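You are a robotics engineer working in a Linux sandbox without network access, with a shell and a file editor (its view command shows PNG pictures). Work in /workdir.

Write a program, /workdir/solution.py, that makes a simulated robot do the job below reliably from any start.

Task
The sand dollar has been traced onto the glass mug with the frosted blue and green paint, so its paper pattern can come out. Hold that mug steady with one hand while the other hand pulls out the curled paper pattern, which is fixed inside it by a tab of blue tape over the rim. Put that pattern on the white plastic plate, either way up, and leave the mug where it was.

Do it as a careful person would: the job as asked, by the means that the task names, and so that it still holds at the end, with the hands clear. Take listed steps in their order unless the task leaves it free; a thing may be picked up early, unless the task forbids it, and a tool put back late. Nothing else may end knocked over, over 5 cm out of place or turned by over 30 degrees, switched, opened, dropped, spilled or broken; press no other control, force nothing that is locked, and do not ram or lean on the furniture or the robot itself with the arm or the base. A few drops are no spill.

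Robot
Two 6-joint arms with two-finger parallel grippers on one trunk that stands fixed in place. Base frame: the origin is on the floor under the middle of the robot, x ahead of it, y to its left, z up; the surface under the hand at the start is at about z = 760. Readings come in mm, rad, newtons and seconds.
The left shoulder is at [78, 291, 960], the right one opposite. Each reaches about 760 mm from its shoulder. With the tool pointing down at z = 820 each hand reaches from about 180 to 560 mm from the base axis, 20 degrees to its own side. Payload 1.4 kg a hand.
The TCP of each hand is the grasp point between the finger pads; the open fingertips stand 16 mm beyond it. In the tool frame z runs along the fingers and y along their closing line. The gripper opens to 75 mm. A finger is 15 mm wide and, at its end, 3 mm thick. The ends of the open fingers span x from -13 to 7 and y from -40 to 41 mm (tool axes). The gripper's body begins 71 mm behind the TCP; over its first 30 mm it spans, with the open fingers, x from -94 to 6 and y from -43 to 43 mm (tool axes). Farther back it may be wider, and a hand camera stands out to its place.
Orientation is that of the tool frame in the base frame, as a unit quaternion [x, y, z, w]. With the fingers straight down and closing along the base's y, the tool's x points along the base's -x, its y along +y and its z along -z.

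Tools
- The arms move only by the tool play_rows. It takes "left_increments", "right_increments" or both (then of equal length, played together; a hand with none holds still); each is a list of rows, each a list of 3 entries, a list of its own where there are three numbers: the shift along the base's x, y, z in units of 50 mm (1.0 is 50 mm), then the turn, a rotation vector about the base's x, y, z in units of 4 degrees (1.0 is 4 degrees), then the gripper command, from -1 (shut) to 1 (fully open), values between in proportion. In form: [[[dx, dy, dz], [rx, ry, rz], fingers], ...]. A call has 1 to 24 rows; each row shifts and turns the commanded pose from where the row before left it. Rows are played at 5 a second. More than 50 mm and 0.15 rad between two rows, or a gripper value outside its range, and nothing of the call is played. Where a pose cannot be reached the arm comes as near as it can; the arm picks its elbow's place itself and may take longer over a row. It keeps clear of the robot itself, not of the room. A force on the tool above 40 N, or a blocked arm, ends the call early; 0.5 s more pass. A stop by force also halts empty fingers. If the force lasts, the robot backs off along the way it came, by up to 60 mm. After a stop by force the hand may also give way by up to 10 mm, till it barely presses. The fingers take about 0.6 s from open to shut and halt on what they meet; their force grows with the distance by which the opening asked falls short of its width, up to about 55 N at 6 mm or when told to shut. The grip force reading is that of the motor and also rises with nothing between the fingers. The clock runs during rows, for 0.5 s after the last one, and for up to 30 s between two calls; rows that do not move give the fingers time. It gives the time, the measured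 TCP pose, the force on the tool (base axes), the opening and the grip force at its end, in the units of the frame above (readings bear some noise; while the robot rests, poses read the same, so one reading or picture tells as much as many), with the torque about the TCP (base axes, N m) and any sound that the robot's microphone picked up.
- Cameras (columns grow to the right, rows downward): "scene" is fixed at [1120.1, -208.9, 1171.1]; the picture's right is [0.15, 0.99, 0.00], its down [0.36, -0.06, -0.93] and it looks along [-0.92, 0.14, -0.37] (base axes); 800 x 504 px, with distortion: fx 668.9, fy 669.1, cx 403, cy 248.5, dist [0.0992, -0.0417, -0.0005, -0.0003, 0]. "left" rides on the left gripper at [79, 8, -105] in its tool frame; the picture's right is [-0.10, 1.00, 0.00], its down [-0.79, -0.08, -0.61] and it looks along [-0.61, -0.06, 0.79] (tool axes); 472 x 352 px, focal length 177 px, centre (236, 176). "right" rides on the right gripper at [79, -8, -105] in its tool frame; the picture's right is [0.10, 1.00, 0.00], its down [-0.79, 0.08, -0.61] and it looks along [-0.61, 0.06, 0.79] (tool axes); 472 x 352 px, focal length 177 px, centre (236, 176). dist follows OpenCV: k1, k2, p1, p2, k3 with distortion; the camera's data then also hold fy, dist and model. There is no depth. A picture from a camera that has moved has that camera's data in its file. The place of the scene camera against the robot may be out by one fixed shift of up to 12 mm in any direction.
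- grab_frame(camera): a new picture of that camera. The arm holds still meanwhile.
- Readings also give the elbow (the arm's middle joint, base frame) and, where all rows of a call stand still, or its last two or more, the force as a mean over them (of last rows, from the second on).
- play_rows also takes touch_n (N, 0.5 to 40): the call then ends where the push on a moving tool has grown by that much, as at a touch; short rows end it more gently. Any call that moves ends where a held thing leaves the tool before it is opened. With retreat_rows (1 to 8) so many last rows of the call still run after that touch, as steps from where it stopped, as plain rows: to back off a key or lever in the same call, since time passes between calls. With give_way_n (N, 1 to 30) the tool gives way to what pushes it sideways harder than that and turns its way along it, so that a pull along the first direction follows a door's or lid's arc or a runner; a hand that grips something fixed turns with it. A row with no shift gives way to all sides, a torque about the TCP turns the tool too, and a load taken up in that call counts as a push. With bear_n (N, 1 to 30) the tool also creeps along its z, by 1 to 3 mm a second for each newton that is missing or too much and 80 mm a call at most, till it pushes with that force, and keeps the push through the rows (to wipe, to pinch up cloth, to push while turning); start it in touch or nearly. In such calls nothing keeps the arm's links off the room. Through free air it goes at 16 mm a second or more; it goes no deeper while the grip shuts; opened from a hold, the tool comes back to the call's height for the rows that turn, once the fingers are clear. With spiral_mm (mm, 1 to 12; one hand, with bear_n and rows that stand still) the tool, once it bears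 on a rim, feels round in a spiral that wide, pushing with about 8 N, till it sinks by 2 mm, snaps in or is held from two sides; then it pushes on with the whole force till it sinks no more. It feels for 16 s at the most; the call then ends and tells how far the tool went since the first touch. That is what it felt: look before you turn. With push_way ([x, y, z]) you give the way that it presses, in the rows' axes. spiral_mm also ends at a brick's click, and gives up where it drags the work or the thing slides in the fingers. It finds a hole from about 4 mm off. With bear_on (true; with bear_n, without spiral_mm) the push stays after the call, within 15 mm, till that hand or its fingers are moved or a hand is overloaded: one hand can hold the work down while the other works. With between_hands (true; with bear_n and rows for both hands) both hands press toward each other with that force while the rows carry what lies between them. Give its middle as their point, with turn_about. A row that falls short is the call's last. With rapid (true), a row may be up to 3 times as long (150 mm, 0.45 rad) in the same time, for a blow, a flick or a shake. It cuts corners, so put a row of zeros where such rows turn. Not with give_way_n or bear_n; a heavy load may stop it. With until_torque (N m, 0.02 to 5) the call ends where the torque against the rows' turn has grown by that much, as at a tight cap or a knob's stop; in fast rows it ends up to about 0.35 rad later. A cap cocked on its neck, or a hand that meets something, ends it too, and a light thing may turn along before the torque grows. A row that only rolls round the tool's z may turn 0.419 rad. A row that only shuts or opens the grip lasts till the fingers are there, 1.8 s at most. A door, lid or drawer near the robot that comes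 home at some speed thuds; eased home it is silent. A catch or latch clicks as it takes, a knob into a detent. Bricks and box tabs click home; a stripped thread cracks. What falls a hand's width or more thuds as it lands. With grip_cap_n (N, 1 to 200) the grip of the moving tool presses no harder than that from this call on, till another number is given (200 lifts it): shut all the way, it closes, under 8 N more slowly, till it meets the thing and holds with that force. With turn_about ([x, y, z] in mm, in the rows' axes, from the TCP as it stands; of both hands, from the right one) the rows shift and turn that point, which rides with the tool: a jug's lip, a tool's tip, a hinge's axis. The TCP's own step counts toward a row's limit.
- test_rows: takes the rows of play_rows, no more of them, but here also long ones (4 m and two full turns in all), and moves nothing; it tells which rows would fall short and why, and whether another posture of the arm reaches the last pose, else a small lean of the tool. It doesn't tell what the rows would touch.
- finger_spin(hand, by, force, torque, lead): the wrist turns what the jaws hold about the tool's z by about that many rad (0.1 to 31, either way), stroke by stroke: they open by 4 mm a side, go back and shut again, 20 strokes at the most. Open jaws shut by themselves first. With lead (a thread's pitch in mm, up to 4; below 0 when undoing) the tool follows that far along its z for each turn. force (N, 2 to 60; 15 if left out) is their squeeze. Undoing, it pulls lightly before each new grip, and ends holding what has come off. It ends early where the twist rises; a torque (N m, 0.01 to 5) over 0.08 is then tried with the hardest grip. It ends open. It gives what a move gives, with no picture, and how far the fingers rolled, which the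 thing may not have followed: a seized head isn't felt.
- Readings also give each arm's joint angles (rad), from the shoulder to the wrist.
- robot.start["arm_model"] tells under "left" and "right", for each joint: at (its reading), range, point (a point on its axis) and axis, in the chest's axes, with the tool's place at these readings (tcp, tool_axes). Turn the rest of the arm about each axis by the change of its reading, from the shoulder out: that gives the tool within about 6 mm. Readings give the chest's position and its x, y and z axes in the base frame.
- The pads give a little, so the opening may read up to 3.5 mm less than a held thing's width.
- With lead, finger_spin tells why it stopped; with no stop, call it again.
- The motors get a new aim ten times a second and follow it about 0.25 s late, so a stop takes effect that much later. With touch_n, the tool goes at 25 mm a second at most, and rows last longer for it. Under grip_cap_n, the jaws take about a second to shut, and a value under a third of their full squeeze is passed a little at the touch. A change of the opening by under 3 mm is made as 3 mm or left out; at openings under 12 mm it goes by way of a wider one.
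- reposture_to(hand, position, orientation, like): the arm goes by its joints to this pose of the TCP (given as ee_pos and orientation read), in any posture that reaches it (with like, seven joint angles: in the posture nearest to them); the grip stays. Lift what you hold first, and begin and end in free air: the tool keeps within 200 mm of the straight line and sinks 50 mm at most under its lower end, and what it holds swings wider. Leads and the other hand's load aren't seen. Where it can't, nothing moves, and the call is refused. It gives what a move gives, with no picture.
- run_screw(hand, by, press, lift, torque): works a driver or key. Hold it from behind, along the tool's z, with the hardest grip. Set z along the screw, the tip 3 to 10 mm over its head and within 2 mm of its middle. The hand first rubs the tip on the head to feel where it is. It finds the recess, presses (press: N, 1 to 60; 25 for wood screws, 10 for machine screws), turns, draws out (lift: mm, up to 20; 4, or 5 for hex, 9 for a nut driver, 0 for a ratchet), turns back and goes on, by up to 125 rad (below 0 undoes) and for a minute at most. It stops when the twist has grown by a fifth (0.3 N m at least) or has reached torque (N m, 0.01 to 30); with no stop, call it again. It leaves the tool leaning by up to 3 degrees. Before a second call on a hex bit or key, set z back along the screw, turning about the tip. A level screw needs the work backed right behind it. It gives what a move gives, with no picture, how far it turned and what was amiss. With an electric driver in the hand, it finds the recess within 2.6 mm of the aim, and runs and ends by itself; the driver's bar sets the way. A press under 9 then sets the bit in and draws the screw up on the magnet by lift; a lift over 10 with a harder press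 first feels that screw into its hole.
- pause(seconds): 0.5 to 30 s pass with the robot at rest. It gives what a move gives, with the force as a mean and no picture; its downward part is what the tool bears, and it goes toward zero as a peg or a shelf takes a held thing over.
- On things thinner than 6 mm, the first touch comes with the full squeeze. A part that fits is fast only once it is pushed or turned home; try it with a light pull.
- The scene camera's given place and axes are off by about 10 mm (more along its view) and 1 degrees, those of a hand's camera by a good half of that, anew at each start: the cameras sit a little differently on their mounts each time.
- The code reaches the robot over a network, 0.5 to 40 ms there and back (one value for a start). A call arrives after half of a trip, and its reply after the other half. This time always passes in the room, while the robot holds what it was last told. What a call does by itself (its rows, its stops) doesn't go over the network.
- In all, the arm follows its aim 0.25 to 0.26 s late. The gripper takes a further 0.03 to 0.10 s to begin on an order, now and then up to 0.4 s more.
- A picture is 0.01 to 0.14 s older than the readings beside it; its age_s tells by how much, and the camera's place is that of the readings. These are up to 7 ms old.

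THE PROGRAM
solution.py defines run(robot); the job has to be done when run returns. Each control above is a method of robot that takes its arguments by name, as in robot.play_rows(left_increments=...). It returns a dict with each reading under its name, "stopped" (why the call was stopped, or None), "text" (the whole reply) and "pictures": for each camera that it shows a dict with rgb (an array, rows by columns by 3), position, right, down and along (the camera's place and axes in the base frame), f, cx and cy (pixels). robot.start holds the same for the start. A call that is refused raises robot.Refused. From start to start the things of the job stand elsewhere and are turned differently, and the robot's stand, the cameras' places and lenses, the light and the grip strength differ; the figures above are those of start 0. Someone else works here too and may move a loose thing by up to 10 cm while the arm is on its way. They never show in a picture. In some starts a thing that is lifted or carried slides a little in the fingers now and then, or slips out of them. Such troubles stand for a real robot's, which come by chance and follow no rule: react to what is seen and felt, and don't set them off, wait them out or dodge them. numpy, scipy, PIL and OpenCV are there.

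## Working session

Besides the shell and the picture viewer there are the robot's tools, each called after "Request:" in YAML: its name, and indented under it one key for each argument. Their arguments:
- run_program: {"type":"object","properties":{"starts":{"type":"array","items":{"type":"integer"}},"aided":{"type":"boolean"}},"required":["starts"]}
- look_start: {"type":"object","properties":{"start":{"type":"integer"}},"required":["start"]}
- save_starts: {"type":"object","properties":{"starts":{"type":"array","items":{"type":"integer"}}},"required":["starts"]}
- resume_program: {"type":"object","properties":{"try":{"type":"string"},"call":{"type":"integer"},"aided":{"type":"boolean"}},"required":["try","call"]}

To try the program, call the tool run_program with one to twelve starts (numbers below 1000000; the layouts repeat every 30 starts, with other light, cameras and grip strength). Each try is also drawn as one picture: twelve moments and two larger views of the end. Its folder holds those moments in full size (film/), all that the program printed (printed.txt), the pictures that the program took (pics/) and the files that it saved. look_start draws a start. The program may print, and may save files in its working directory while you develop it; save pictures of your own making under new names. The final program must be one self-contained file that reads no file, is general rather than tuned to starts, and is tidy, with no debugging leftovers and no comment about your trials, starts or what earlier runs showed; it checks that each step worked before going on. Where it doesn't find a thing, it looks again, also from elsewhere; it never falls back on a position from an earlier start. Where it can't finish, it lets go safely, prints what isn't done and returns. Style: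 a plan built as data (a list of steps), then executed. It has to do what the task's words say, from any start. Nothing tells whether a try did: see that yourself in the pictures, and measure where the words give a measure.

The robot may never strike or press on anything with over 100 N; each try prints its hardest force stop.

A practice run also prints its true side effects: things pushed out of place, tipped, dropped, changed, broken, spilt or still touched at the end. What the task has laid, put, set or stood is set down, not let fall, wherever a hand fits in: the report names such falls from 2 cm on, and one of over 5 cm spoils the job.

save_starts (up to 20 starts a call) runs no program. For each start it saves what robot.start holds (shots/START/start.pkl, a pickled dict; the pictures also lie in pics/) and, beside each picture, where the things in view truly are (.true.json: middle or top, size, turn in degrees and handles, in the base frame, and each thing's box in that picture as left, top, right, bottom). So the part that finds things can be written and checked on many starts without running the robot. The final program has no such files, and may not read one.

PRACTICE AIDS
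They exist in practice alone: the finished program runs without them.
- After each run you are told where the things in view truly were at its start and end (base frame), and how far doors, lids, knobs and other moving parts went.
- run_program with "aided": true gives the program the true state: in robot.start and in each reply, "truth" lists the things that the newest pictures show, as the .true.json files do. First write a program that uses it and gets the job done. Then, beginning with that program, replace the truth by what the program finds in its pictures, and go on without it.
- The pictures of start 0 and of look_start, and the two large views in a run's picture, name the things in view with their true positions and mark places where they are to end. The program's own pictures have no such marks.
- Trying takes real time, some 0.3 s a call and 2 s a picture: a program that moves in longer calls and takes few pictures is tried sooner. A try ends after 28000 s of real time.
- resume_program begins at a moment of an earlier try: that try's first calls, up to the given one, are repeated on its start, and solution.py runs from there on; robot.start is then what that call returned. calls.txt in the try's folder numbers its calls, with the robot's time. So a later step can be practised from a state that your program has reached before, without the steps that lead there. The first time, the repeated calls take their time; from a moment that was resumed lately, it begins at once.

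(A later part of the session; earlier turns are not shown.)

```bash
cd /workdir; cat src/e_robot.py src/c_arms.py
```

```text
# ------------------------------------------------------------------ moving

# The gaps to keep on the way to the other arm, the mug, the table and the trunk, and how fast they widen from a closer start.
MARGINS, WIDENING = np.array([30, 45, 130, 25]), np.array([0, 80, 0, 0])
LAG = np.array([3.5, 9.5, 6, 6.5, 5, 4]) / 1000  # how far friction keeps each joint behind its command


class Trouble(Exception):
    """A step didn't work."""


class Arms:
    """The robot's two arms and their cameras."""

    def __init__(self, robot):
        self.robot, self.readings = robot, robot.start
        self.openings = {hand: 75.0 for hand in SIDE}
        self.leads = {hand: np.zeros(6) for hand in SIDE}  # how far the joints' commands are ahead of their readings
        self.mounts = {hand: nominal_mount(hand) + (0.0,) for hand in SIDE}
        for hand in SIDE:
            self.view(hand)

    def pose(self, hand):
        return (np.array(self.readings[hand + '_ee_pos'], float),
                Rotation.from_quat(self.readings[hand + '_orientation']).as_matrix())

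    def joints(self, hand):
        return joints_for(hand, *self.pose(hand))

    def balls(self, hand):
        return arm_at(hand, self.joints(hand))[2]

    def width(self, hand):
        return self.readings[hand + '_width']

    def view(self, hand):
        """What a hand's camera sees now; its mount is measured anew till the fingers' outline fits well."""
        picture = self.robot.grab_frame(camera=hand)['pictures'][hand]
        if self.mounts[hand][2] < 0.9 and self.width(hand) > 60:
            measured = calibrate_mount(View(picture, *nominal_mount(hand)), self.width(hand))
            if measured[2] > max(self.mounts[hand][2], 0.6):
                self.mounts[hand] = measured
        (p, R), (place, axes, _) = self.pose(hand), self.mounts[hand]
        view = View(picture, p + R @ place, R @ axes)
        view.free = clear_of_hand(View(picture, place, axes), self.width(hand))
        return view

    def pivot(self, hand):
        """The point about which a hand mostly tilts away from its reading: under or over its wrist."""
        p, R = self.pose(hand)
        return p - (TOOL_LENGTH + WRIST_LINK) * R[:, 2] * [1, 1, 0]

    def levelled(self, hand, ring, height):
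        """Where a level ring that a hand sees truly lies: its slant in the picture is an error in the hand's reading."""
        centre = self.pivot(hand) + (ring.centre - self.pivot(hand)) @ tilt_to(ring.normal)
        return np.r_[centre[:2], height] if abs(centre[2] - height) < 30 else None

    def play(self, hand, steps, **options):
        """Play shifts and turns of a tool; tells whether a touch that was asked for ended them."""
        rows = [[(shift / 50).tolist(), (np.degrees(rotvec) / 4).tolist(), self.openings[hand] / 37.5 - 1]
                for shift, rotvec in steps]
        for first in range(0, len(rows), 24):
            aim = self.pose(hand)[0] + sum(shift for shift, _ in steps[first:first + 24])
            try:
                self.readings = self.robot.play_rows(**{hand + '_increments': rows[first:first + 24]}, **options)
            except self.robot.Refused as refusal:
                raise Trouble(f'the {hand} arm refused to move: {refusal}') from None
            stop = self.readings['stopped']
            if stop and 'touch_n' in options and 'held thing' not in stop:
                return True
            if stop and not ('blocked' in stop and np.linalg.norm(aim - self.pose(hand)[0]) < 35):
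                raise Trouble(stop)
        return False

    def follow(self, hand, places, axes, pace, **options):
        """Move along closely spaced poses that begin at the present one, at up to a pace in mm a row."""
        turns = Rotation.from_matrix(axes)
        lengths = np.max([np.linalg.norm(np.diff(places, axis=0), axis=1), 280 * (turns[1:] * turns[:-1].inv()).magnitude(),
                          220 * np.abs(np.diff(joints_for(hand, places, axes)[:, :3], axis=0)).max(1)], 0)
        along = np.r_[0, np.cumsum(lengths + 1e-6)]
        count = math.ceil(along[-1] / pace)
        shares = np.ones(1) if count == 1 else np.r_[0.5, np.ones(count - 1), 0.5]
        stops = np.clip(np.r_[0, np.cumsum(shares)] / shares.sum(), 0, 1) * along[-1]
        places = np.stack([np.interp(stops, along, column) for column in places.T], 1)
        return self.lead_through(hand, places, Slerp(along, turns)(stops).as_matrix(), **options)

    def lead_through(self, hand, places, axes, **options):
        """Play a row for each pose after the present one, with each joint's command ahead by what friction takes."""
        q, leads = joints_for(hand, places, axes), [self.leads[hand]]
        low, high = np.clip(leads[0], -2.5 * LAG, -LAG), np.clip(leads[0], LAG, 2.5 * LAG)
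        for step in np.diff(q, axis=0):
            leads.append(np.clip(leads[-1] + 5 * step, low, high) if step.any() else leads[-1])
        (plain, plain_axes, _), (ahead, ahead_axes, _) = arm_at(hand, q), arm_at(hand, q + leads)
        axes = ahead_axes @ np.swapaxes(plain_axes, 1, 2) @ axes
        self.leads[hand] = np.zeros(6)
        touched = self.play(hand, list(zip(np.diff(places + ahead - plain, axis=0), map(turn_between, axes, axes[1:]))), **options)
        if not self.readings['stopped']:
            self.leads[hand] = np.clip(leads[-1] + 0.7 * (q[-1] - self.joints(hand)), -5 * LAG, 5 * LAG)
        return touched

    def ease(self, hand):
        """Take the joints' leads back, so that friction holds a hand evenly where it is."""
        q, leads = self.joints(hand), self.leads[hand]
        (p, R, _), (ahead, ahead_axes, _) = arm_at(hand, q), arm_at(hand, q + leads)
        self.leads[hand] = np.zeros(6)
        self.play(hand, [(p - ahead, turn_between(ahead_axes, R))])

    def move(self, hand, p, R, pace=15, **options):
        """Move in a straight line."""
        here, axes = self.pose(hand)
        return self.follow(hand, np.array([here, p]), np.array([axes, R]), pace, **options)

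    def shift(self, hand, by, pace=15, **options):
        p, R = self.pose(hand)
        return self.move(hand, p + by, R, pace, **options)

    def settle(self, hand, p, R, within=2.5, pace=15):
        """Move in a straight line, then make up for what the soft joints leave; tells how far off the hand ends."""
        for attempt in range(4):
            self.move(hand, p, R, pace)
            miss = np.linalg.norm(p - self.pose(hand)[0])
            if not within + attempt * 0.7 < miss < 20 - 3 * attempt:
                break
        return miss

    def reach(self, hand, p, R, within=2.5):
        if self.settle(hand, p, R, within) > 9:
            raise Trouble(f"the {hand} hand didn't get to its place")

    def lower(self, hand, p, R):
        """Go down to a pose in short steps, or ease off what holds the hand up before; gives the least height reached."""

        def held_up(aim):
            self.move(hand, aim, R, 9)
            return self.pose(hand)[0][2] > aim[2] + 4.5

        start = self.pose(hand)[0]
        for aim in np.linspace(start, p, 2 + int(np.linalg.norm(p - start) / 8))[1:]:
            if held_up(aim) and held_up(aim):
                touching = self.pose(hand)[0]
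                self.settle(hand, touching + 4 * UP, R)
                return touching[2]
        return self.pose(hand)[0][2]

    def travel(self, hand, goal, mug, loads, pace):
        """Go to joint angles, clear of other arm, mug, table and trunk, and with the hands' loads clear as well."""
        other, other_radii = loaded_arm(OTHER[hand], self.joints(OTHER[hand]), loads[OTHER[hand]])

        def gaps(q):
            balls, radii = loaded_arm(hand, q, loads[hand])
            height = table_gap(balls, radii)
            return np.stack([arm_gap(balls, other, radii, other_radii), mug_gap(balls, mug, radii) if mug else height, height,
                             trunk_gap(balls)], -1)

        routes = (find_route(hand, self.joints(hand), goal, gaps, *needs) for needs in ((MARGINS, WIDENING), (0.55 * MARGINS, 0)))
        corners = next((route for route in routes if route is not None), None)
        if corners is None or gaps(goal)[0] < 5:
            raise Trouble(f'the {hand} arm has no clear way')
        self.by_joints(hand, corners, pace)

    def by_joints(self, hand, corners, pace):
        q = np.concatenate([np.linspace(a, b, 30) for a, b in zip(corners, corners[1:])])
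        self.follow(hand, *arm_at(hand, q)[:2], pace)

    def raised(self, hand, by):
        """The joint angles that lift a hand from the shoulder, which even a stretched arm can do."""
        return self.joints(hand) - np.array([0, by / (apart(self.pose(hand)[0], base_of(hand)) - 20), 0, 0, 0, 0])

    def open(self, hand, opening, rows=3, **options):
        self.openings[hand] = opening
        self.lead_through(hand, *(np.array([part] * (rows + 1)) for part in self.pose(hand)), **options)

    def shut(self, hand, force):
        """Close the fingers with a force at the most; gives the width of what they hold."""
        self.open(hand, 0.0, 7, grip_cap_n=force)
        return self.width(hand)


# ------------------------------------------------------------------ the arms' geometry

UPPER_ARM, FOREARM, FOREARM_SKEW = 264.0, math.hypot(245, 60), math.atan2(60, 245)
WRIST_LINK, TOOL_LENGTH, TOOL_OFFSET = 74.0, 166.3, 44.0
JOINT_LOW = np.array([-1.9, -0.9, 0.45, -1.45, -1.40, -1.97])
JOINT_HIGH = np.array([1.9, 1.9, 2.75, 1.44, 1.40, 1.97])
PARKED = {hand: np.array([0.6 * s, 0.05, 1.5, 1.35, 0.0, 0.0]) for hand, s in SIDE.items()}

# Balls (x, y, z, radius in the tool frame) that cover fingers, gripper, wrist and camera.
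HAND_BALLS = np.array(
    [[x, s * y, z, r] for s in (-1, 1) for x, y, z, r in (
        (0, 14, 9, 8), (-7, 15, -10, 13), (-6, 21, -36, 15), (-30, 19, -34, 15),
        (-10, 27, -66, 20), (-44, 27, -66, 20), (-78, 27, -66, 20))]
    + [[-44, 0, z, 33] for z in (-100, -135, -170)]
    + [[-84, 0, -95, 20], [0, 0, -72, 14], [10, 0, -117, 11], [45, 0, -117, 11], [88, 0, -115, 23]], float)
BALL_RADII = np.r_[HAND_BALLS[:, 3], 42, 38, 48, 60, 40, 36, 36, 36, 36]


def base_of(hand):
    return np.array([60.0, 300.0 * SIDE[hand], 960.0])


def joints_for(hand, p, R):
    """Joint angles (base yaw, shoulder, elbow, wrist pitch, wrist yaw, roll) for one tool pose or many."""
    wrist = p - TOOL_OFFSET * R[..., 0] - TOOL_LENGTH * R[..., 2] - base_of(hand)
    yaw = np.arctan2(wrist[..., 1], wrist[..., 0])
    out = np.stack([np.cos(yaw), np.sin(yaw), 0 * yaw], -1)
    z = R[..., 2]
    pitch = np.arctan2(dot(z, out), z[..., 2]) % (2 * math.pi)
    swing = np.arcsin(np.clip(dot(z, np.cross(UP, out)), -1, 1))
    rest = np.cos(pitch)[..., None] * out - np.sin(pitch)[..., None] * UP
    roll = np.arctan2(dot(np.cross(rest, R[..., 0]), z), dot(rest, R[..., 0]))
    r = dot(wrist, out) - WRIST_LINK * np.sin(pitch) - 20
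    h = wrist[..., 2] - WRIST_LINK * np.cos(pitch)
    bend = np.arccos(np.clip((r * r + h * h - UPPER_ARM ** 2 - FOREARM ** 2) / (2 * UPPER_ARM * FOREARM), -1, 1))
    shoulder = np.arctan2(r, h) - np.arctan2(FOREARM * np.sin(bend), UPPER_ARM + FOREARM * np.cos(bend))
    elbow = bend + FOREARM_SKEW
    return np.stack([yaw, shoulder, elbow, pitch - shoulder - elbow, swing, roll], -1)


def joint_room(q):
    """How far the nearest joint stays from the limit that the plans keep to."""
    return np.minimum(q - JOINT_LOW, JOINT_HIGH - q).min(-1)


def spare_reach(q):
    """How much farther the elbow can still stretch the arm."""
    return UPPER_ARM + FOREARM - np.sqrt(UPPER_ARM ** 2 + FOREARM ** 2 + 2 * UPPER_ARM * FOREARM * np.cos(q[..., 2] - FOREARM_SKEW))


def arm_at(hand, q):
    """The tool's place and axes, and the centres of the balls that cover the arm, for one row of joint angles or many."""
    yaw, shoulder, elbow, wrist_pitch, swing, roll = (q[..., k, None] for k in range(6))
    out = np.concatenate([np.cos(yaw), np.sin(yaw), 0 * yaw], -1)

    def pitched(angle):
        return np.sin(angle) * out + np.cos(angle) * UP

    pitch = shoulder + elbow + wrist_pitch
    at_shoulder = base_of(hand) + 20 * out
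    at_elbow = at_shoulder + UPPER_ARM * pitched(shoulder)
    at_pitch = at_elbow + FOREARM * pitched(shoulder + elbow - FOREARM_SKEW)
    at_wrist = at_pitch + WRIST_LINK * pitched(pitch)
    rest = pitched(pitch + math.pi / 2)
    z = np.cos(swing) * pitched(pitch) + np.sin(swing) * np.cross(UP, out)
    x = np.cos(roll) * rest + np.sin(roll) * np.cross(z, rest)
    R = np.stack([x, np.cross(z, x), z], -1)
    p = at_wrist + TOOL_OFFSET * x + TOOL_LENGTH * z
    heel = at_elbow + 60 * pitched(shoulder + elbow - math.pi / 2)
    links = [at_wrist - 55 * rest, (at_wrist + at_pitch) / 2, at_pitch, at_elbow, (at_shoulder + at_elbow) / 2]
    links += [heel + t * (at_pitch - heel) for t in (0.2, 0.4, 0.6, 0.8)]
    hand_balls = p[..., None, :] + HAND_BALLS[:, :3] @ np.swapaxes(R, -1, -2)
    return p, R, np.concatenate([hand_balls, np.stack(links, -2)], -2)


def loaded_arm(hand, q, load):
    """The centres and radii of the balls that cover an arm and its load, given as points in the tool frame."""
    p, R, balls = arm_at(hand, q)
    centres = np.concatenate([balls, p[..., None, :] + load @ np.swapaxes(R, -1, -2)], -2)
    return centres, np.r_[BALL_RADII, np.full(len(load), 8)]


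def arm_gap(a, b, a_radii=BALL_RADII, b_radii=BALL_RADII):
    """The least gap between two sets of balls."""
    squares = dot(a, a)[..., :, None] + dot(b, b)[..., None, :] - 2 * a @ np.swapaxes(b, -1, -2)
    return (np.sqrt(np.maximum(squares, 0)) - a_radii[:, None] - b_radii).min((-1, -2))


def drum_gap(balls, centre, radius, top, radii=BALL_RADII):
    """The least gap between balls and an upright drum that stands on the table."""
    aside = np.linalg.norm(balls[..., :2] - centre[:2], axis=-1) - radius
    above = balls[..., 2] - top
    outside = np.hypot(np.maximum(aside, 0), np.maximum(above, 0)) + np.minimum(np.maximum(aside, above), 0)
    return (outside - radii).min(-1)


def mug_gap(balls, mug, radii=BALL_RADII):
    handle = mug.centre + 76 * bearing(mug.tab + HANDLE_FROM_TAB)
    return np.minimum(drum_gap(balls, mug.centre, 60, RIM_Z + 5, radii), drum_gap(balls, handle, 22, RIM_Z - 7, radii))


def plate_gap(balls, floor):
    """The least gap between an arm's balls and the plate's floor and brim."""
    aside = np.maximum(np.abs(np.linalg.norm(balls[..., :2] - floor[:2], axis=-1) - PLATE_R + 13) - 13, 0)
    brim = np.hypot(aside, np.maximum(balls[..., 2] - PLATE_RIM_Z - 2, 0))
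    return (np.minimum(brim, balls[..., 2] - floor[2]) - BALL_RADII).min(-1)


def table_gap(balls, radii=BALL_RADII):
    return (balls[..., 2] - radii).min(-1) - TABLE_Z


def trunk_gap(balls):
    """The least gap between the balls of hand and wrist and the bench that carries the arms."""
    count = len(HAND_BALLS) + 3
    beyond = np.maximum(np.abs(balls[..., :count, :] - [30, 0, 750]) - [125, 390, 250], 0)
    return (np.linalg.norm(beyond, axis=-1) - BALL_RADII[:count]).min(-1)


def find_route(hand, start, goal, gaps, margins, widening):
    """The corners of a short way through joint space along which each of the gaps keeps its margin, or None.

    Where an end lies closer to something than its margin, the gap has to widen from there by so many mm a rad."""
    ends = np.array([start, goal])
    at_ends = gaps(ends) - 3

    def allowed(q):
        needs = (at_ends + widening * np.abs(q[:, None] - ends).max(-1, keepdims=True)).min(1)
        return (gaps(q) >= np.minimum(needs, margins)).all(1)

    def clear(a, b):
        return allowed(np.linspace(a, b, 4 + int(np.abs(b - a).max() / 0.04))).all()

    if clear(start, goal):
        return ends
    random = np.random.default_rng(0)
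    scatter = random.normal(size=(500, 6)) * random.uniform(0.05, 0.6, (500, 1))
    vias = [start + random.uniform(0, 1, (500, 1)) * (goal - start) + scatter]
    for p, R in zip(*arm_at(hand, ends)[:2]):
        vias.append(joints_for(hand, p + random.normal(size=(120, 3)) * 90, np.array([R] * 120)))
    vias = np.clip(np.concatenate(vias), JOINT_LOW, JOINT_HIGH)
    vias = vias[allowed(vias)]
    from_start, to_goal = [], []
    for via in vias[np.argsort(np.linalg.norm(vias[:, None] - ends, axis=-1).sum(1))]:
        first, second = clear(start, via), clear(via, goal)
        if first and second:
            return np.array([start, via, goal])
        from_start += [via] * int(first)
        to_goal += [via] * int(second)
    pairs = ((a, b) for a in from_start[::len(from_start) // 20 + 1] for b in to_goal[::len(to_goal) // 20 + 1])
    return next((np.array([start, a, b, goal]) for a, b in pairs if clear(a, b)), None)
```

Request:
run_program:
  starts: [145700,869090,494000,694730,553037,39437,844697,364182,920652,349915,668575,805400]

```text
start 145700: the program ran to its end; ended at 215 s after 108 calls; force stops 0; side effects: none; picture: runs/071_start145700/film.png
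truly, at the start (base frame, mm): painted glass mug middle [552.0, 403.0, 807.0], turned -110.0 degrees; taped pattern middle [502.0, 383.0, 822.0], turned -110.0 degrees; plastic plate middle [506.0, -13.0, 769.0], turned 59.0 degrees
truly, at the end (base frame, mm): painted glass mug middle [551.0, 395.0, 807.0], turned -109.0 degrees; taped pattern middle [504.0, -10.0, 769.0], turned 164.0 degrees; plastic plate middle [506.0, -13.0, 769.0], turned 59.0 degrees
roles right 6.4 (6, 48) (193, -10) 0.0 fetched
Done.

start 869090: the program ran to its end; ended at 214 s after 109 calls; force stops 0; side effects: none; picture: runs/071_start869090/film.png
truly, at the start (base frame, mm): painted glass mug middle [552.0, 403.0, 807.0], turned -110.0 degrees; taped pattern middle [502.0, 383.0, 822.0], turned -110.0 degrees; plastic plate middle [506.0, -13.0, 769.0], turned 59.0 degrees
truly, at the end (base frame, mm): painted glass mug middle [550.0, 400.0, 807.0], turned -109.0 degrees; taped pattern middle [502.0, -12.0, 769.0], turned 155.0 degrees; plastic plate middle [506.0, -13.0, 769.0], turned 59.0 degrees
roles right 6.8 (6, 48) (206, 34) 0.0 fetched
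Done.

start 494000: the program ran to its end; ended at 215 s after 110 calls; force stops 0; side effects: none; picture: runs/071_start494000/film.png
truly, at the start (base frame, mm): painted glass mug middle [552.0, 403.0, 807.0], turned -110.0 degrees; taped pattern middle [502.0, 383.0, 822.0], turned -110.0 degrees; plastic plate middle [506.0, -13.0, 769.0], turned 59.0 degrees
truly, at the end (base frame, mm): painted glass mug middle [553.0, 392.0, 807.0], turned -119.0 degrees; taped pattern middle [505.0, -22.0, 769.0], turned 106.0 degrees; plastic plate middle [506.0, -13.0, 769.0], turned 59.0 degrees
roles left 7.5 (5, 6) (186, 62) 0.0 fetched
Done.

start 694730: the program ran to its end; ended at 209 s after 107 calls; force stops 0; side effects: none; picture: runs/071_start694730/film.png
truly, at the start (base frame, mm): painted glass mug middle [552.0, 403.0, 807.0], turned -110.0 degrees; taped pattern middle [502.0, 383.0, 822.0], turned -110.0 degrees; plastic plate middle [506.0, -13.0, 769.0], turned 59.0 degrees
truly, at the end (base frame, mm): painted glass mug middle [550.0, 398.0, 807.0], turned -112.0 degrees; taped pattern middle [499.0, -16.0, 769.0], turned 103.0 degrees; plastic plate middle [506.0, -13.0, 769.0], turned 59.0 degrees
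roles left 7.2 (5, 6) (183, 58) 0.0 fetched
Done.

start 553037: the program ran to its end; ended at 200 s after 110 calls; force stops 0; side effects: none; picture: runs/071_start553037/film.png
truly, at the start (base frame, mm): painted glass mug middle [519.0, 291.0, 807.0], turned -75.0 degrees; taped pattern middle [489.0, 246.0, 822.0], turned -75.0 degrees; plastic plate middle [441.0, -18.0, 769.0], turned -160.0 degrees
truly, at the end (base frame, mm): painted glass mug middle [525.0, 291.0, 807.0], turned -75.0 degrees; taped pattern middle [435.0, -20.0, 769.0], turned 175.0 degrees; plastic plate middle [441.0, -18.0, 769.0], turned -160.0 degrees; stirring stick middle [620.0, -450.0, 761.0], turned -84.0 degrees
truly, parts that move: grey bottle flip lid turns from 0 (shut) to 150 (open) degrees: -0 at the start, -0 to -0 on the way, -0 at the end
roles right 5.5 (6, 48) (178, -6) 0.0 fetched
Done.

start 39437: the program ran to its end; ended at 189 s after 103 calls; force stops 0; side effects: none; picture: runs/071_start39437/film.png
truly, at the start (base frame, mm): painted glass mug middle [519.0, 291.0, 807.0], turned -75.0 degrees; taped pattern middle [489.0, 246.0, 822.0], turned -75.0 degrees; plastic plate middle [441.0, -18.0, 769.0], turned -160.0 degrees
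truly, at the end (base frame, mm): painted glass mug middle [517.0, 288.0, 807.0], turned -76.0 degrees; taped pattern middle [437.0, -29.0, 769.0], turned 161.0 degrees; plastic plate middle [441.0, -18.0, 769.0], turned -160.0 degrees; stirring stick middle [620.0, -450.0, 761.0], turned -84.0 degrees
truly, parts that move: grey bottle flip lid turns from 0 (shut) to 150 (open) degrees: -0 at the start, -0 to -0 on the way, -0 at the end
roles right 5.5 (6, 48) (178, -6) 0.0 fetched
Done.

start 844697: the program ran to its end; ended at 193 s after 109 calls; force stops 0; side effects: none; picture: runs/071_start844697/film.png
truly, at the start (base frame, mm): painted glass mug middle [519.0, 291.0, 807.0], turned -75.0 degrees; taped pattern middle [489.0, 246.0, 822.0], turned -75.0 degrees; plastic plate middle [441.0, -18.0, 769.0], turned -160.0 degrees
truly, at the end (base frame, mm): painted glass mug middle [517.0, 288.0, 807.0], turned -77.0 degrees; taped pattern middle [436.0, -22.0, 769.0], turned 156.0 degrees; plastic plate middle [441.0, -18.0, 769.0], turned -160.0 degrees; stirring stick middle [620.0, -450.0, 761.0], turned -84.0 degrees
truly, parts that move: grey bottle flip lid turns from 0 (shut) to 150 (open) degrees: -0 at the start, -0 to -0 on the way, -0 at the end
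roles right 5.8 (6, 48) (237, -2) 0.0 fetched
Done.

start 364182: the program ran to its end; ended at 213 s after 109 calls; force stops 0; side effects: none; picture: runs/071_start364182/film.png
truly, at the start (base frame, mm): painted glass mug middle [533.0, -181.0, 807.0], turned -154.0 degrees; taped pattern middle [484.0, -161.0, 822.0], turned -154.0 degrees; plastic plate middle [461.0, -407.0, 769.0], turned 97.0 degrees
truly, at the end (base frame, mm): painted glass mug middle [529.0, -182.0, 807.0], turned -155.0 degrees; taped pattern middle [448.0, -414.0, 769.0], turned 66.0 degrees; plastic plate middle [461.0, -407.0, 769.0], turned 97.0 degrees
roles right 6.7 (355, -12) (203, 54) 0.0 fetched
Done.

start 920652: the program ran to its end; ended at 211 s after 108 calls; force stops 0; side effects: none; picture: runs/071_start920652/film.png
truly, at the start (base frame, mm): painted glass mug middle [533.0, -181.0, 807.0], turned -154.0 degrees; taped pattern middle [484.0, -160.0, 822.0], turned -154.0 degrees; plastic plate middle [461.0, -407.0, 769.0], turned 98.0 degrees
truly, at the end (base frame, mm): painted glass mug middle [526.0, -182.0, 807.0], turned -160.0 degrees; taped pattern middle [464.0, -421.0, 769.0], turned 63.0 degrees; plastic plate middle [461.0, -407.0, 769.0], turned 97.0 degrees
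roles right 6.9 (355, -12) (202, 58) 0.0 fetched
Done.

start 349915: the program ran to its end; ended at 116 s after 65 calls; force stops 0; side effects: none; picture: runs/071_start349915/film.png
truly, at the start (base frame, mm): painted glass mug middle [520.0, 215.0, 807.0], turned -75.0 degrees; taped pattern middle [490.0, 170.0, 822.0], turned -75.0 degrees; plastic plate middle [428.0, -200.0, 769.0], turned -59.0 degrees
truly, at the end (base frame, mm): painted glass mug middle [527.0, 214.0, 807.0], turned -78.0 degrees; taped pattern middle [429.0, -195.0, 774.0], turned -79.0 degrees; plastic plate middle [428.0, -200.0, 769.0], turned -59.0 degrees; stirring stick middle [620.0, -500.0, 761.0], turned -84.0 degrees
truly, parts that move: grey bottle flip lid turns from 0 (shut) to 150 (open) degrees: -0 at the start, -0 to -0 on the way, -0 at the end; white bottle flip lid turns from 0 (shut) to 150 (open) degrees: -0 at the start, -0 to -0 on the way, -0 at the end
roles left 16.9 (355, 54) (126, 62) -52.0 
Done.

start 668575: the program ran to its end; ended at 116 s after 65 calls; force stops 0; side effects: none; picture: runs/071_start668575/film.png
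truly, at the start (base frame, mm): painted glass mug middle [520.0, 215.0, 807.0], turned -75.0 degrees; taped pattern middle [490.0, 170.0, 822.0], turned -75.0 degrees; plastic plate middle [428.0, -200.0, 769.0], turned -59.0 degrees; blank glass mug middle [663.0, 681.0, 807.0], turned 70.0 degrees
truly, at the end (base frame, mm): painted glass mug middle [526.0, 213.0, 807.0], turned -76.0 degrees; taped pattern middle [432.0, -198.0, 774.0], turned -81.0 degrees; plastic plate middle [428.0, -200.0, 769.0], turned -59.0 degrees; stirring stick middle [620.0, -500.0, 761.0], turned -84.0 degrees
truly, parts that move: grey bottle flip lid turns from 0 (shut) to 150 (open) degrees: -0 at the start, -0 to -0 on the way, -0 at the end
roles left 16.9 (355, 54) (126, 62) -52.0 
Done.

start 805400: the program ran to its end; ended at 214 s after 110 calls; force stops 0; side effects: none; picture: runs/071_start805400/film.png
truly, at the start (base frame, mm): painted glass mug middle [552.0, 403.0, 807.0], turned -110.0 degrees; taped pattern middle [502.0, 383.0, 822.0], turned -110.0 degrees; plastic plate middle [506.0, -13.0, 769.0], turned 59.0 degrees
truly, at the end (base frame, mm): painted glass mug middle [551.0, 402.0, 807.0], turned -106.0 degrees; taped pattern middle [497.0, -13.0, 769.0], turned 160.0 degrees; plastic plate middle [506.0, -13.0, 769.0], turned 59.0 degrees
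roles right 6.4 (6, 48) (193, -10) 0.0 fetched
Done.
```

View /workdir/runs/071_start145700/film.png

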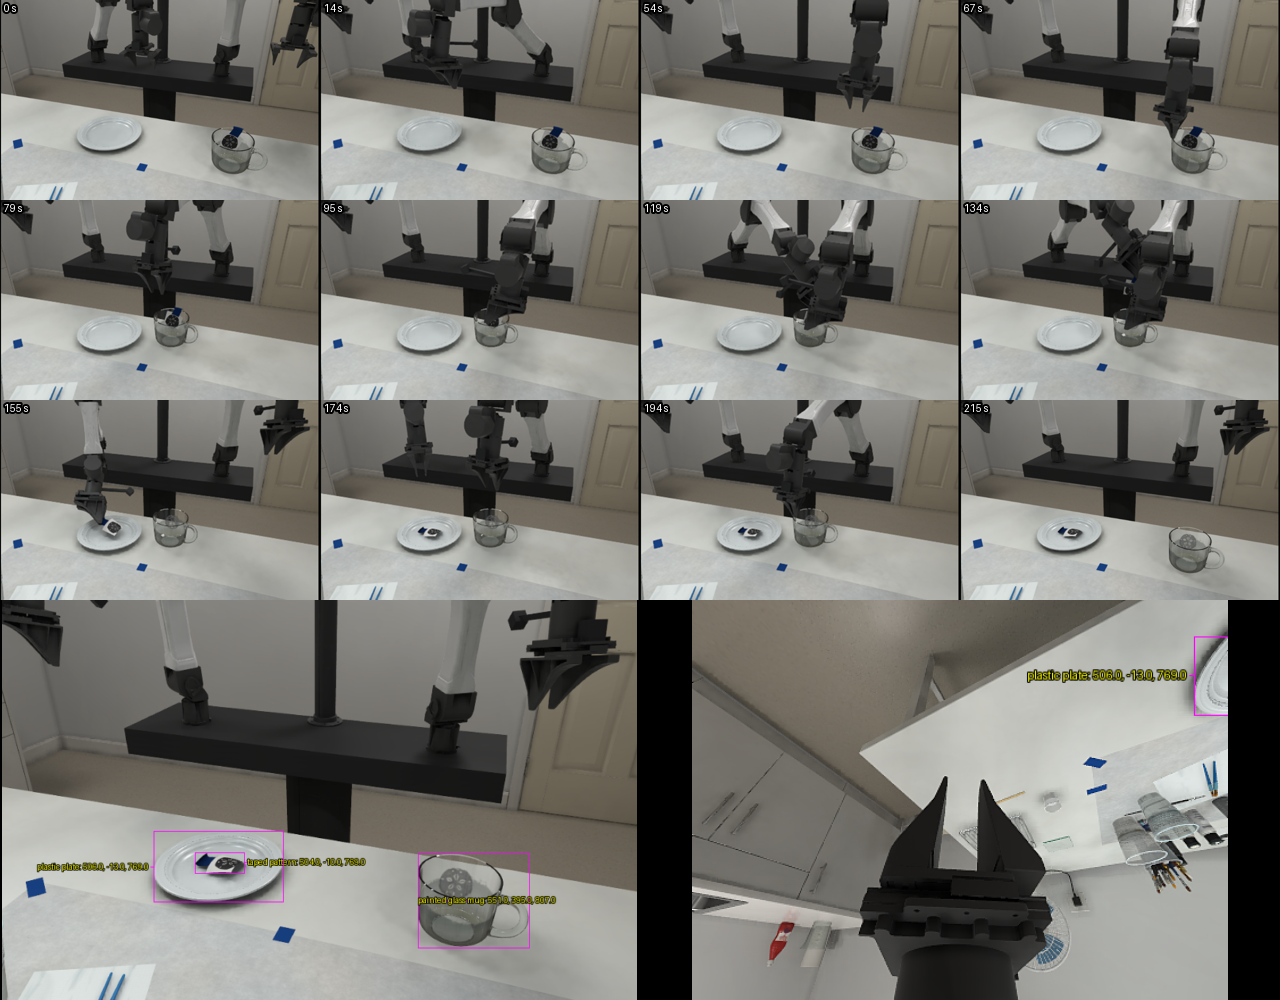

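```bash
cd /workdir; cat src/b_vision.py; cat src/z_dev.py; ls runs/071_start145700; cat runs/071_start145700/printed.txt
```

```text
# ------------------------------------------------------------------ seeing

# A finger's outline as its camera sees it, in the tool frame, with y counted from the pad.
FINGER_OUTER = np.array([[6, 2.59, 14], [6, 3.17, 11], [6, 3.88, 7], [6, 4.61, 3], [6, 5.33, -1], [6, 6.22, -6],
                         [6, 7.53, -12], [6, 10.83, -20], [6, 14.21, -28], [6, 17.6, -36], [6, 20.98, -44]])
FINGER_INNER = np.array([[-4.84, 0, 15], [-8.13, 0, 12], [-11.65, 0, 8], [-16.01, 0, 3], [-21.12, 0.19, -3],
                         [-27.0, 0.5, -10], [-33.68, 0.88, -18], [-40.49, 1.28, -26]])
FINGER_TIP = np.array([[5.5, 1.5, 16], [4, 2, 8]])

Ring = namedtuple('Ring', 'centre normal support')
Mug = namedtuple('Mug', 'centre normal tab')
Lying = namedtuple('Lying', 'disc tab')


def nominal_mount(hand):
    """The hand camera's place and axes in the tool frame, as built."""
    s = SIDE[hand]
    axes = np.array([[-0.0975 * s, 0.9952, 0], [-0.7868, -0.0769 * s, -0.6123], [-0.6094, -0.06 * s, 0.7906]]).T
    return np.array([79.0, 8 * s, -105.0]), Rotation.from_matrix(axes).as_matrix()


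def sample(image, uv, order=1):
    return map_coordinates(image, [uv[..., 1], uv[..., 0]], order=order, mode='nearest')


def blur(image, sigma):
    return cv2.GaussianBlur(image, (0, 0), sigma)


class View:
    """A hand camera's picture, with the camera's place and axes (columns: right, down, along) in some frame."""

    def __init__(self, picture, place, axes):
        self.rgb = picture['rgb'].astype(np.float32)
        self.grey = self.rgb.mean(2)
        self.place, self.axes = place, axes
        self.f, self.middle = picture['f'], np.array([picture['cx'], picture['cy']]) - 0.5
        self.free = np.ones(self.grey.shape, np.float32)
        red, green, blue = cv2.split(blur(self.rgb, 0.6))
        self.blue = (((blue - red) / (blue + red + 12) > 0.24) & (blue > 1.18 * green + 2)).astype(np.float32)

    def project(self, points, shift=0.0, tilt=np.eye(3)):
        seen = (points - self.place - shift) @ tilt @ self.axes
        return seen[..., :2] / np.maximum(seen[..., 2:], 1.0) * self.f + self.middle

    def on_plane(self, uv, point, normal=UP):
        xy = (uv - self.middle) / self.f
        rays = np.concatenate([xy, np.ones_like(xy[..., :1])], -1) @ self.axes.T
        return self.place + rays * (((point - self.place) @ normal) / (rays @ normal))[..., None]

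    def shows(self, uv):
        return map_coordinates(self.free, [uv[..., 1], uv[..., 0]], order=0, cval=0.0) > 0.5

    def scale_at(self, point):
        return self.f / np.linalg.norm(point - self.place)

    def dark_lines(self, scale):
        """How much darker than its surroundings each pixel of a line as thin as the rim is."""
        smooth, size = blur(self.grey, 0.7), int(6 * scale) * 2 + 3
        ground = cv2.morphologyEx(smooth, cv2.MORPH_CLOSE, cv2.getStructuringElement(cv2.MORPH_ELLIPSE, (size, size)))
        return (ground - smooth) / (ground + 25)

    def plan_view(self, image, low, high, z, step):
        """An image redrawn from above on a level plane: the grid's places, its values, and where they are seen."""
        x, y = np.meshgrid(np.arange(low[0], high[0], step), np.arange(low[1], high[1], step))
        places = np.stack([x, y, np.full_like(x, z)], -1)
        uv = self.project(places)
        return places, sample(image, uv), self.shows(uv).astype(np.float32)


def on_finger(points, side, width):
    return (points + [0, width / 2, 0]) * [1, side, 1]


def calibrate_mount(view, width):
    """The camera's true place and axes in the tool frame, from the fingers' outline, and the share of it that fits."""
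    edges = [on_finger(part, side, width) for side in (-1, 1) for part in (FINGER_OUTER, FINGER_INNER)]
    tips = [on_finger(FINGER_TIP, side, width) for side in (-1, 1)]
    points = np.vstack(edges + [tip[:1] for tip in tips])
    outward = [unit(np.gradient(view.project(edge), axis=0))[:, ::-1] * [way, -way] for edge, way in zip(edges, (-1, 1, 1, -1))]
    outward = np.vstack(outward + [unit(-np.diff(view.project(tip), axis=0)) for tip in tips])
    level = np.log(blur(view.grey, 1.2) + 20)
    steps = np.arange(-18, 18.1, 1.3)
    shifts = np.stack(np.meshgrid(steps, steps, steps), -1).reshape(-1, 1, 3)
    uv = view.project(points, shifts)
    contrast = np.minimum(sample(level, uv + 2 * outward) - sample(level, uv - 1.5 * outward), 0.8).mean(1)
    x = np.r_[shifts[contrast.argmax(), 0], 0, 0, 0]
    spread = np.array([5, 5, 6, 0.005, 0.005, 0.005])
    for reach in (3.5, 2.5, 2.0):
        lines = view.project(points, x[:3], turn(x[3:]))[:, None] + np.arange(-reach, reach, 0.1)[:, None] * outward[:, None]
        slope = np.gradient(sample(blur(view.grey, 0.6), lines, 3), 0.1, axis=1)
        found, strong = lines[np.arange(len(lines)), slope.argmax(1)], slope.max(1) > 8
        fit = least_squares(
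            lambda v: np.r_[dot(view.project(points, v[:3], turn(v[3:])) - found, outward) * strong / 0.25, v / spread],
            x, loss='cauchy', f_scale=1.5, x_scale=spread)
        x = fit.x
    return view.place + x[:3], turn(x[3:]) @ view.axes, np.mean(strong & (np.abs(fit.fun[:len(points)]) < 2.5))


def clear_of_hand(view, width):
    """Where the hand's own fingers and body leave the picture free; the view is given in the tool frame."""
    covered = np.zeros(view.grey.shape, np.uint8)
    finger = np.vstack([FINGER_TIP[:1], FINGER_OUTER, [[6, 27, -70], [6, 0, -70], [-94, 0, -64]], FINGER_INNER[::-1]])
    for side in (-1, 1):
        cv2.fillPoly(covered, [np.round(view.project(on_finger(finger, side, width))).astype(np.int32)], 1)
    half = max(width / 2 + 28, 45)
    body = np.array([[x, y, z] for x in (-94, 6) for y in (-half, half) for z in (-62, -130)], float)
    cv2.fillConvexPoly(covered, cv2.convexHull(np.round(view.project(body)).astype(np.int32)), 1)
    return 1.0 - cv2.dilate(covered, np.ones((5, 5), np.uint8)).astype(np.float32)


def ring_votes(places, seen, evidence, radii, step, most):
    """The likeliest middles (place, radius, score) of level rings, given the evidence for a ring's piece by direction."""
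    angles = np.arange(40) * 2 * math.pi / 40
    pieces = [(evidence(math.cos(a), math.sin(a)) * seen).astype(np.float32) for a in angles]
    scores = np.zeros((len(radii),) + seen.shape, np.float32)
    for score, radius in zip(scores, radii):
        for angle, piece in zip(angles, pieces):
            move = np.array([[1, 0, -radius / step * math.cos(angle)], [0, 1, -radius / step * math.sin(angle)]])
            score += cv2.warpAffine(piece, move, seen.shape[::-1]) / len(angles)
    best, found = scores.max(0), []
    for _ in range(most):
        row, column = np.unravel_index(best.argmax(), best.shape)
        found.append((places[row, column], radii[scores[:, row, column].argmax()], float(best[row, column])))
        cv2.circle(best, (int(column), int(row)), int(14 / step), -1.0, -1)
    return found


def fit_ring(view, centre, radius, normal, evidence, floor, reaches, slack, noise):
    """Fit a ring of known size to the strongest evidence along lines across it."""
    scale = max(view.scale_at(centre), 0.8)
    near_tape = cv2.dilate(view.blue, np.ones((5, 5), np.uint8))
    x = np.r_[centre, 0, 0]

    def drawn(v):
        return view.project(circle(v[:3], radius, turn([v[3], v[4], 0]) @ normal, 120))

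    for reach in reaches:
        uv = drawn(x)
        across = unit(np.roll(uv, -1, 0) - np.roll(uv, 1, 0))[:, ::-1] * [1, -1]
        across *= np.sign(dot(across, uv - uv.mean(0)))[:, None]
        s = np.arange(-reach, reach, 0.1) * scale
        strength = evidence(uv[:, None] + s[:, None] * across[:, None], 0.1 * scale)
        best, peak = strength.argmax(1), strength.max(1)
        weight = np.maximum(strength - 0.6 * peak[:, None], 0) * (np.abs(s - s[best, None]) < 2.5 * scale)
        found = uv + across * (dot(weight, s) / (weight.sum(1) + 1e-9))[:, None]
        use = (peak > floor) & (best > 0) & (best < len(s) - 1) & view.shows(found) & (sample(near_tape, found) < 0.1)
        fit = least_squares(lambda v: np.r_[dot(drawn(v) - found, across) * use / noise, v[3:] / slack, (v[:3] - centre) / 40],
                            x, loss='cauchy', f_scale=4 if reach > 4.5 else 1.5, x_scale=[1, 1, 1, 0.02, 0.02])
        x = fit.x
    return Ring(x[:3], turn([x[3], x[4], 0]) @ normal, float(np.mean(use & (np.abs(fit.fun[:120]) < 2.5))))


def fit_rim(view, centre, normal=UP, slack=0.06):
    scale = view.scale_at(centre)
    dark = blur(view.dark_lines(scale), max(0.5, 0.5 * scale))
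    return fit_ring(view, centre, RIM_R, normal, lambda lines, _: sample(dark, lines, 3), 0.08, (6, 4, 3, 2.5), slack, 0.3)


def line_finder(level, sigma, full):
    """A function that tells how clearly each pixel lies on a dark line across a direction, given by cosine and sine."""
    gy, gx = np.gradient(blur(level, sigma))
    (gxy, gxx), gyy = np.gradient(gx), np.gradient(gy, axis=0)

    def dark_line(c, s):
        across = gxx * c * c + 2 * gxy * c * s + gyy * s * s
        return np.clip((across - np.abs(gxx + gyy - across)) * sigma ** 2 - 0.4 * sigma * np.abs(gx * c + gy * s), 0, full) / full

    return dark_line


def rim_near(view, pivot, mug, trust):
    """The rim that fits best near where it's expected, given that the hand's reading is off by a tilt about a pivot.

    A rim farther than some millimetres from there has to fit better by the trust in that expectation."""
    scale = view.scale_at(mug.centre)
    dark_line = line_finder(np.log(blur(view.grey, 0.5) + 20), max(0.8, 0.8 * scale), 0.04)
    grow = np.ones((2 * round(1.2 * scale) + 1,) * 2, np.uint8)
    lines = np.array([cv2.dilate((dark_line(math.cos(a), math.sin(a)) * view.free).astype(np.float32), grow)
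                      for a in np.arange(8) * math.pi / 8])
    tape = blur(view.blue, 2 * scale)

    def expected(normal):
        return pivot + tilt_to(normal) @ tilt_to(mug.normal).T @ (mug.centre - pivot)

    def likelihood(centre, normal):
        off, tab = centre - expected(normal), centre + tilt_to(normal) @ (TAB_R * bearing(mug.tab) - 3 * UP)
        surprise = dot(off, off) / 4000 + trust * np.minimum(dot(centre - mug.centre, centre - mug.centre) / 120, 1)
        return 0.12 * sample(tape, view.project(tab)) - surprise - 4 * np.sum((normal - mug.normal) ** 2)

    steps = np.arange(-18, 19, 3.0)
    shifts = np.stack(np.meshgrid(steps, steps, steps), -1).reshape(-1, 3)
    guesses = []
    for tilt in itertools.product(np.radians([-6, -3, 0, 3, 6]), repeat=2):
        normal = turn([*tilt, 0]) @ mug.normal
        centres = expected(normal) + shifts
        uv = view.project(centres[:, None] + circle(np.zeros(3), RIM_R, normal, 48))
        along = np.gradient(uv[len(uv) // 2], axis=0)
        way = np.round(np.arctan2(along[:, 0], -along[:, 1]) * 8 / math.pi).astype(int) % 8
        column, row = np.clip(np.round(uv), 0, np.subtract(view.grey.shape[::-1], 1)).astype(int).transpose(2, 0, 1)
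        score = lines[way, row, column].mean(1) + likelihood(centres, normal)
        guesses += [(score[k], centres[k], normal) for k in np.argsort(-score)[:2]]
    guesses = sorted(guesses, key=lambda guess: -guess[0])[:14] + [(0, mug.centre, mug.normal)]
    rings = [fit_rim(view, centre, normal, 0.04) for _, centre, normal in guesses]
    return max(rings, key=lambda ring: ring.support + likelihood(ring.centre[None], ring.normal)[0])


def rims_in(view, low, high):
    """The rings of the mug's size and height that a picture shows within a rectangle of the table, the best first."""
    level = np.log(blur(view.grey, 0.5) + 20)
    places, flat, seen = view.plan_view(level, np.subtract(low, 70), np.add(high, 70), RIM_Z, 2.0)
    rings = []
    for place, radius, _ in ring_votes(places, seen, line_finder(flat, 1.3, 0.025), np.arange(46, 65, 2.0), 2.0, 4):
        ring = fit_rim(view, view.place + (place - view.place) * RIM_R / radius)
        if ring.support > 0.25 and ring.normal[2] > math.cos(0.2):
            rings.append(ring)
    return sorted(rings, key=lambda ring: -ring.support)


def tab_on(view, ring):
    """The bearing of the tab of blue tape on a rim, or None; a tab that has come unstuck hangs a little lower."""
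    count = 720
    tape = blur(view.blue, 0.8) * view.free

    def tape_at(radius, height):
        return sample(tape, view.project(circle(ring.centre + height * ring.normal, radius, ring.normal, count)))

    beside = (tape_at(70, 10) + tape_at(45, 16)) / 2
    tabs = []
    for doubt, cover in ((0, tape_at(55.5, 1.5) > 0.3), (1.2, tape_at(54.5, -2.5) > 0.3)):
        first = int(np.argmin(cover))
        change = np.diff(np.r_[np.roll(cover, -first), False].astype(int))
        for a, b in zip(np.nonzero(change > 0)[0] + 1 + first, np.nonzero(change < 0)[0] + 1 + first):
            length = (b - a) * 2 * math.pi / count * TAB_R
            if 18 < length < 46:
                misfit = doubt + abs(length - 28) / 10 + beside[np.arange(a, b) % count].mean() * 3
                tabs.append((misfit, (a + b - 1) * math.pi / count))
    return min(tabs)[1] if tabs else None


def coolness(view):
    """How much bluer than the table each pixel is; the white plate is a little so, in light and shade alike.

    Pixels that are too bright to have a tint get that of their neighbours."""
    level = np.log(view.rgb + 10)
    sound = (view.rgb.max(2) < 252).astype(np.float32)
    tint = (level[..., 2] - level[..., :2].mean(2)) * sound
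    tint = (blur(tint, 1.0) + 0.05 * blur(tint, 6)) / (blur(sound, 1.0) + 0.05 * blur(sound, 6) + 1e-6)
    return np.clip(tint - np.median(tint[view.free * sound > 0]), -0.05, 0.08)


def fit_plate(view, centre, normal=UP, slack=0.06):
    cool = blur(coolness(view), 0.8)
    return fit_ring(view, centre, PLATE_R, normal, lambda lines, step: -np.gradient(sample(cool, lines, 3), step, axis=1),
                    0.004, (8, 5, 3, 3), slack, 0.5)


def plate_near(view, ring):
    """The plate's rim that fits best near where it's expected, or None."""
    fits = [fit_plate(view, centre, ring.normal, 0.02) for centre in (ring.centre, *circle(ring.centre, 8, count=4))]
    fits = [fit for fit in fits if fit.support > 0.15 and np.linalg.norm(fit.centre - ring.centre) < 18]
    return max(fits, key=lambda fit: fit.support, default=None)


def plates_in(view, low, high):
    """The discs of the plate's size that a picture shows within a rectangle of the table, the best first."""
    places, flat, seen = view.plan_view(coolness(view), np.subtract(low, 130), np.add(high, 130), PLATE_RIM_Z, 3.0)
    gy, gx = np.gradient(blur(flat, 1.5))

    def cool_inside(c, s):
        return np.clip(-(gx * c + gy * s) - np.abs(gy * c - gx * s), 0, 0.005) / 0.005

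    rings = []
    for place, radius, _ in ring_votes(places, seen, cool_inside, np.arange(86, 128, 3.0), 3.0, 2):
        lean = 0.09 * unit((place - view.place) * [1, 1, 0])
        for normal in (UP, unit(UP + lean), unit(UP - lean)):
            ring = fit_plate(view, view.place + (place - view.place) * PLATE_R / radius, normal)
            astray = np.abs(ring.centre[:2] - np.clip(ring.centre[:2], low, high)).max()
            if ring.support > 0.35 and ring.normal[2] > math.cos(0.2) and astray < 50:
                rings.append(ring)
    return sorted(rings, key=lambda ring: -ring.support)


def tape_near(view, place):
    """The middle of the blue tape that lies near a place and at its height, or None."""
    places, blue, seen = view.plan_view(view.blue, place[:2] - 30, place[:2] + 30, place[2], 1.0)
    tape = (blue * seen > 0.5) & (np.linalg.norm(places - place, axis=-1) < 30)
    return places[tape].mean(0) if tape.sum() > 150 else None


def patterns_in(view, low, high):
    """The places within a rectangle of the table where a black disc lies with a blue tab beside it."""
    step = 1.5
    places, grey, seen = view.plan_view(view.grey, np.subtract(low, 60), np.add(high, 60), LYING_Z, step)
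    blue = (sample(view.blue, view.project(places)) > 0.5) & (seen > 0)
    ground = cv2.morphologyEx(blur(grey, 2), cv2.MORPH_CLOSE, np.ones((51, 51), np.uint8))
    dark = (grey < 0.55 * ground) & (seen > 0) & (cv2.dilate(blue.astype(np.uint8), np.ones((5, 5), np.uint8)) == 0)

    def patches(mask, least, most):
        brush = cv2.getStructuringElement(cv2.MORPH_ELLIPSE, (7, 7))
        mask = cv2.morphologyEx(cv2.morphologyEx(mask.astype(np.uint8), cv2.MORPH_CLOSE, brush), cv2.MORPH_OPEN, brush)
        count, labels, stats, _ = cv2.connectedComponentsWithStats(mask)
        return [places[labels == k].mean(0) for k in range(1, count) if least < stats[k, cv2.CC_STAT_AREA] * step ** 2 < most]

    pairs = [Lying(disc, tab) for disc in patches(dark, 750, 2800) for tab in patches(blue, 220, 1500)]
    return sorted((pair for pair in pairs if 26 < apart(*pair) < 58), key=lambda pair: abs(apart(*pair) - 41))


# ---- development hooks
import pickle, os
np.set_printoptions(precision=1,suppress=True,linewidth=190)
LOG=[]; _run=run; FULL=open('full.txt','w') if __name__!='solution' or not os.path.exists('mk.sh') else open(os.devnull,'w')
_print=print
def print(*a): _print(*a); _print(*a,file=FULL,flush=True)
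def note(*a): _print(*a,file=FULL,flush=True)
def _t(arms): return 't%.0f'%arms.readings['time_s']
def _wrap(cls,name,after):
    f=getattr(cls,name)
    def g(self,*a,**k):
        r=f(self,*a,**k); after(self,r,*a,**k); return r
    setattr(cls,name,g)
_wrap(Arms,'view',lambda s,v,h:LOG.append((h,v.rgb.astype(np.uint8),v.f,v.middle,v.place,v.axes,v.free.astype(bool),s.pose(h),s.readings['time_s'])))
_wrap(Arms,'shut',lambda s,w,h,f:note('   ',_t(s),'shut',h,w,s.readings[h+'_grip_force'],s.pose(h)[0]))
_wrap(Arms,'move',lambda s,r,h,p,R,*a,**k:note('          ',_t(s),'move',h,p,'miss',s.pose(h)[0]-p,np.degrees(turn_between(R,s.pose(h)[1])),'q',np.round(s.joints(h)*100).astype(int),s.readings[h+'_force']))
_wrap(Job,'mug_seen',lambda s,r,h,v,sup:note('   ',_t(s.arms),'mug',h,r and (r[0].centre[:2],round(math.degrees(r[0].tab)),r[1])))
_wrap(Job,'plate_seen',lambda s,r,h,v:note('   ',_t(s.arms),'plate',h,r))
_play=Arms.play
def _p(self,hand,steps,**o):
    try: return _play(self,hand,steps,**o)
    finally:
        x=[l[:90] for l in self.readings.get('text','').split('\n') if l and not l.startswith(('left','right','chest','time','truth','stops so'))]
        if x or 'touch_n' in o: note('   ',_t(self),hand,self.pose(hand)[0],self.readings[hand+'_force'],self.width(hand),x)
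Arms.play=_p
_fp=plate_near
def plate_near(view,ring):
    r=_fp(view,ring); note('       fit_plate',r and (r.centre-ring.centre,np.degrees(r.normal[:2]),'sup %.2f h %.0f'%(r.support,(view.place-r.centre)@r.normal))); return r
_rn=rim_near
def rim_near(view,pivot,mug,trust):
    r=_rn(view,pivot,mug,trust); t=tab_on(view,r); note('       rim #%d'%(len(LOG)-1),r.centre-mug.centre,np.degrees(r.normal[:2]),'sup %.2f h %.0f'%(r.support,(view.place-r.centre)@r.normal),t and round(math.degrees(wrapped(t-mug.tab)))); return r
_pi=patterns_in
def patterns_in(view,low,high):
    r=_pi(view,low,high); note('       patterns #%d'%(len(LOG)-1),r); return r
def _d(g): return (round(math.degrees(math.atan2(g.p[1],g.p[0]))%360),round(math.degrees(math.asin(-g.R[2,0]))))
def _step(st):
    def act(job):
        note(_t(job.arms),st.name)
        try: st.action(job)
        except Trouble: raise
        except Exception:
            import traceback; print(traceback.format_exc()); raise
        if st.action is Job.fetch_mug and job.roles: print('roles',job.roles.puller,'%.1f'%job.roles.cost,_d(job.roles.pinch),_d(job.roles.hold),job.roles.pull[-1,1],'fetched' if job.home else '')
    return st._replace(action=act)
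PLAN=[g._replace(steps=[_step(s) for s in g.steps]) for g in PLAN]; BACK_OFF=[_step(s) for s in BACK_OFF]
CALLS=[]
class Spy:
    def __init__(s,robot):
        s.r=robot; s.start=robot.start; s.Refused=robot.Refused; CALLS.append((None,{k:v for k,v in robot.start.items() if k!='pictures'}))
    def grab_frame(s,**k): return s.r.grab_frame(**k)
    def play_rows(s,**k):
        r=s.r.play_rows(**k); CALLS.append((k,{a:v for a,v in r.items() if a!='pictures'})); return r
def run(robot):
    try: _run(Spy(robot))
    finally: pickle.dump(LOG,open('log.pkl','wb')); pickle.dump(CALLS,open('calls.pkl','wb'))
_wrap(Arms,'by_joints',lambda s,r,h,c,pace:note('          ',_t(s),'joints',h,len(c),'at',s.pose(h)[0],'miss',s.pose(h)[0]-arm_at(h,c[-1])[0]))
_fr=find_route
def find_route(h,a,b,g,m,w):
    import time; t=time.process_time(); r=_fr(h,a,b,g,m,w)
    if r is None or len(r)>2: note('           route',w,None if r is None else len(r),g(a),g(b),'%.1fs'%(time.process_time()-t))
    return r
_ease=Arms.ease
def _e(s,h):
    p=s.pose(h)[0]; f=s.readings[h+'_force']; l=s.leads[h]/LAG; _ease(s,h); note('           ease',h,l,s.pose(h)[0]-p,f,s.readings[h+'_force'])
Arms.ease=_e
_rs=Job.rim_seen
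def _rs2(s,h,e,t):
    r=_rs(s,h,e,t); s.arms.last=(r,s.at_rim[h]); return r
Job.rim_seen=_rs2
DEPTHS=[]
_e2=Arms.ease
def _e3(s,h):
    _e2(s,h); v=s.view(h); seen,grip=s.last
    DEPTHS.append((h,len(LOG)-1,tuple(seen),tuple(grip),s.pivot(h),s.pose(h),s.width(OTHER[h]))); pickle.dump(DEPTHS,open('depths.pkl','wb'))
Arms.ease=_e3
calls.pkl
calls.txt
depths.pkl
film
film.png
full.txt
log.pkl
pics
printed.txt
solution.py
roles right 6.4 (6, 48) (193, -10) 0.0 fetched
Done.
```

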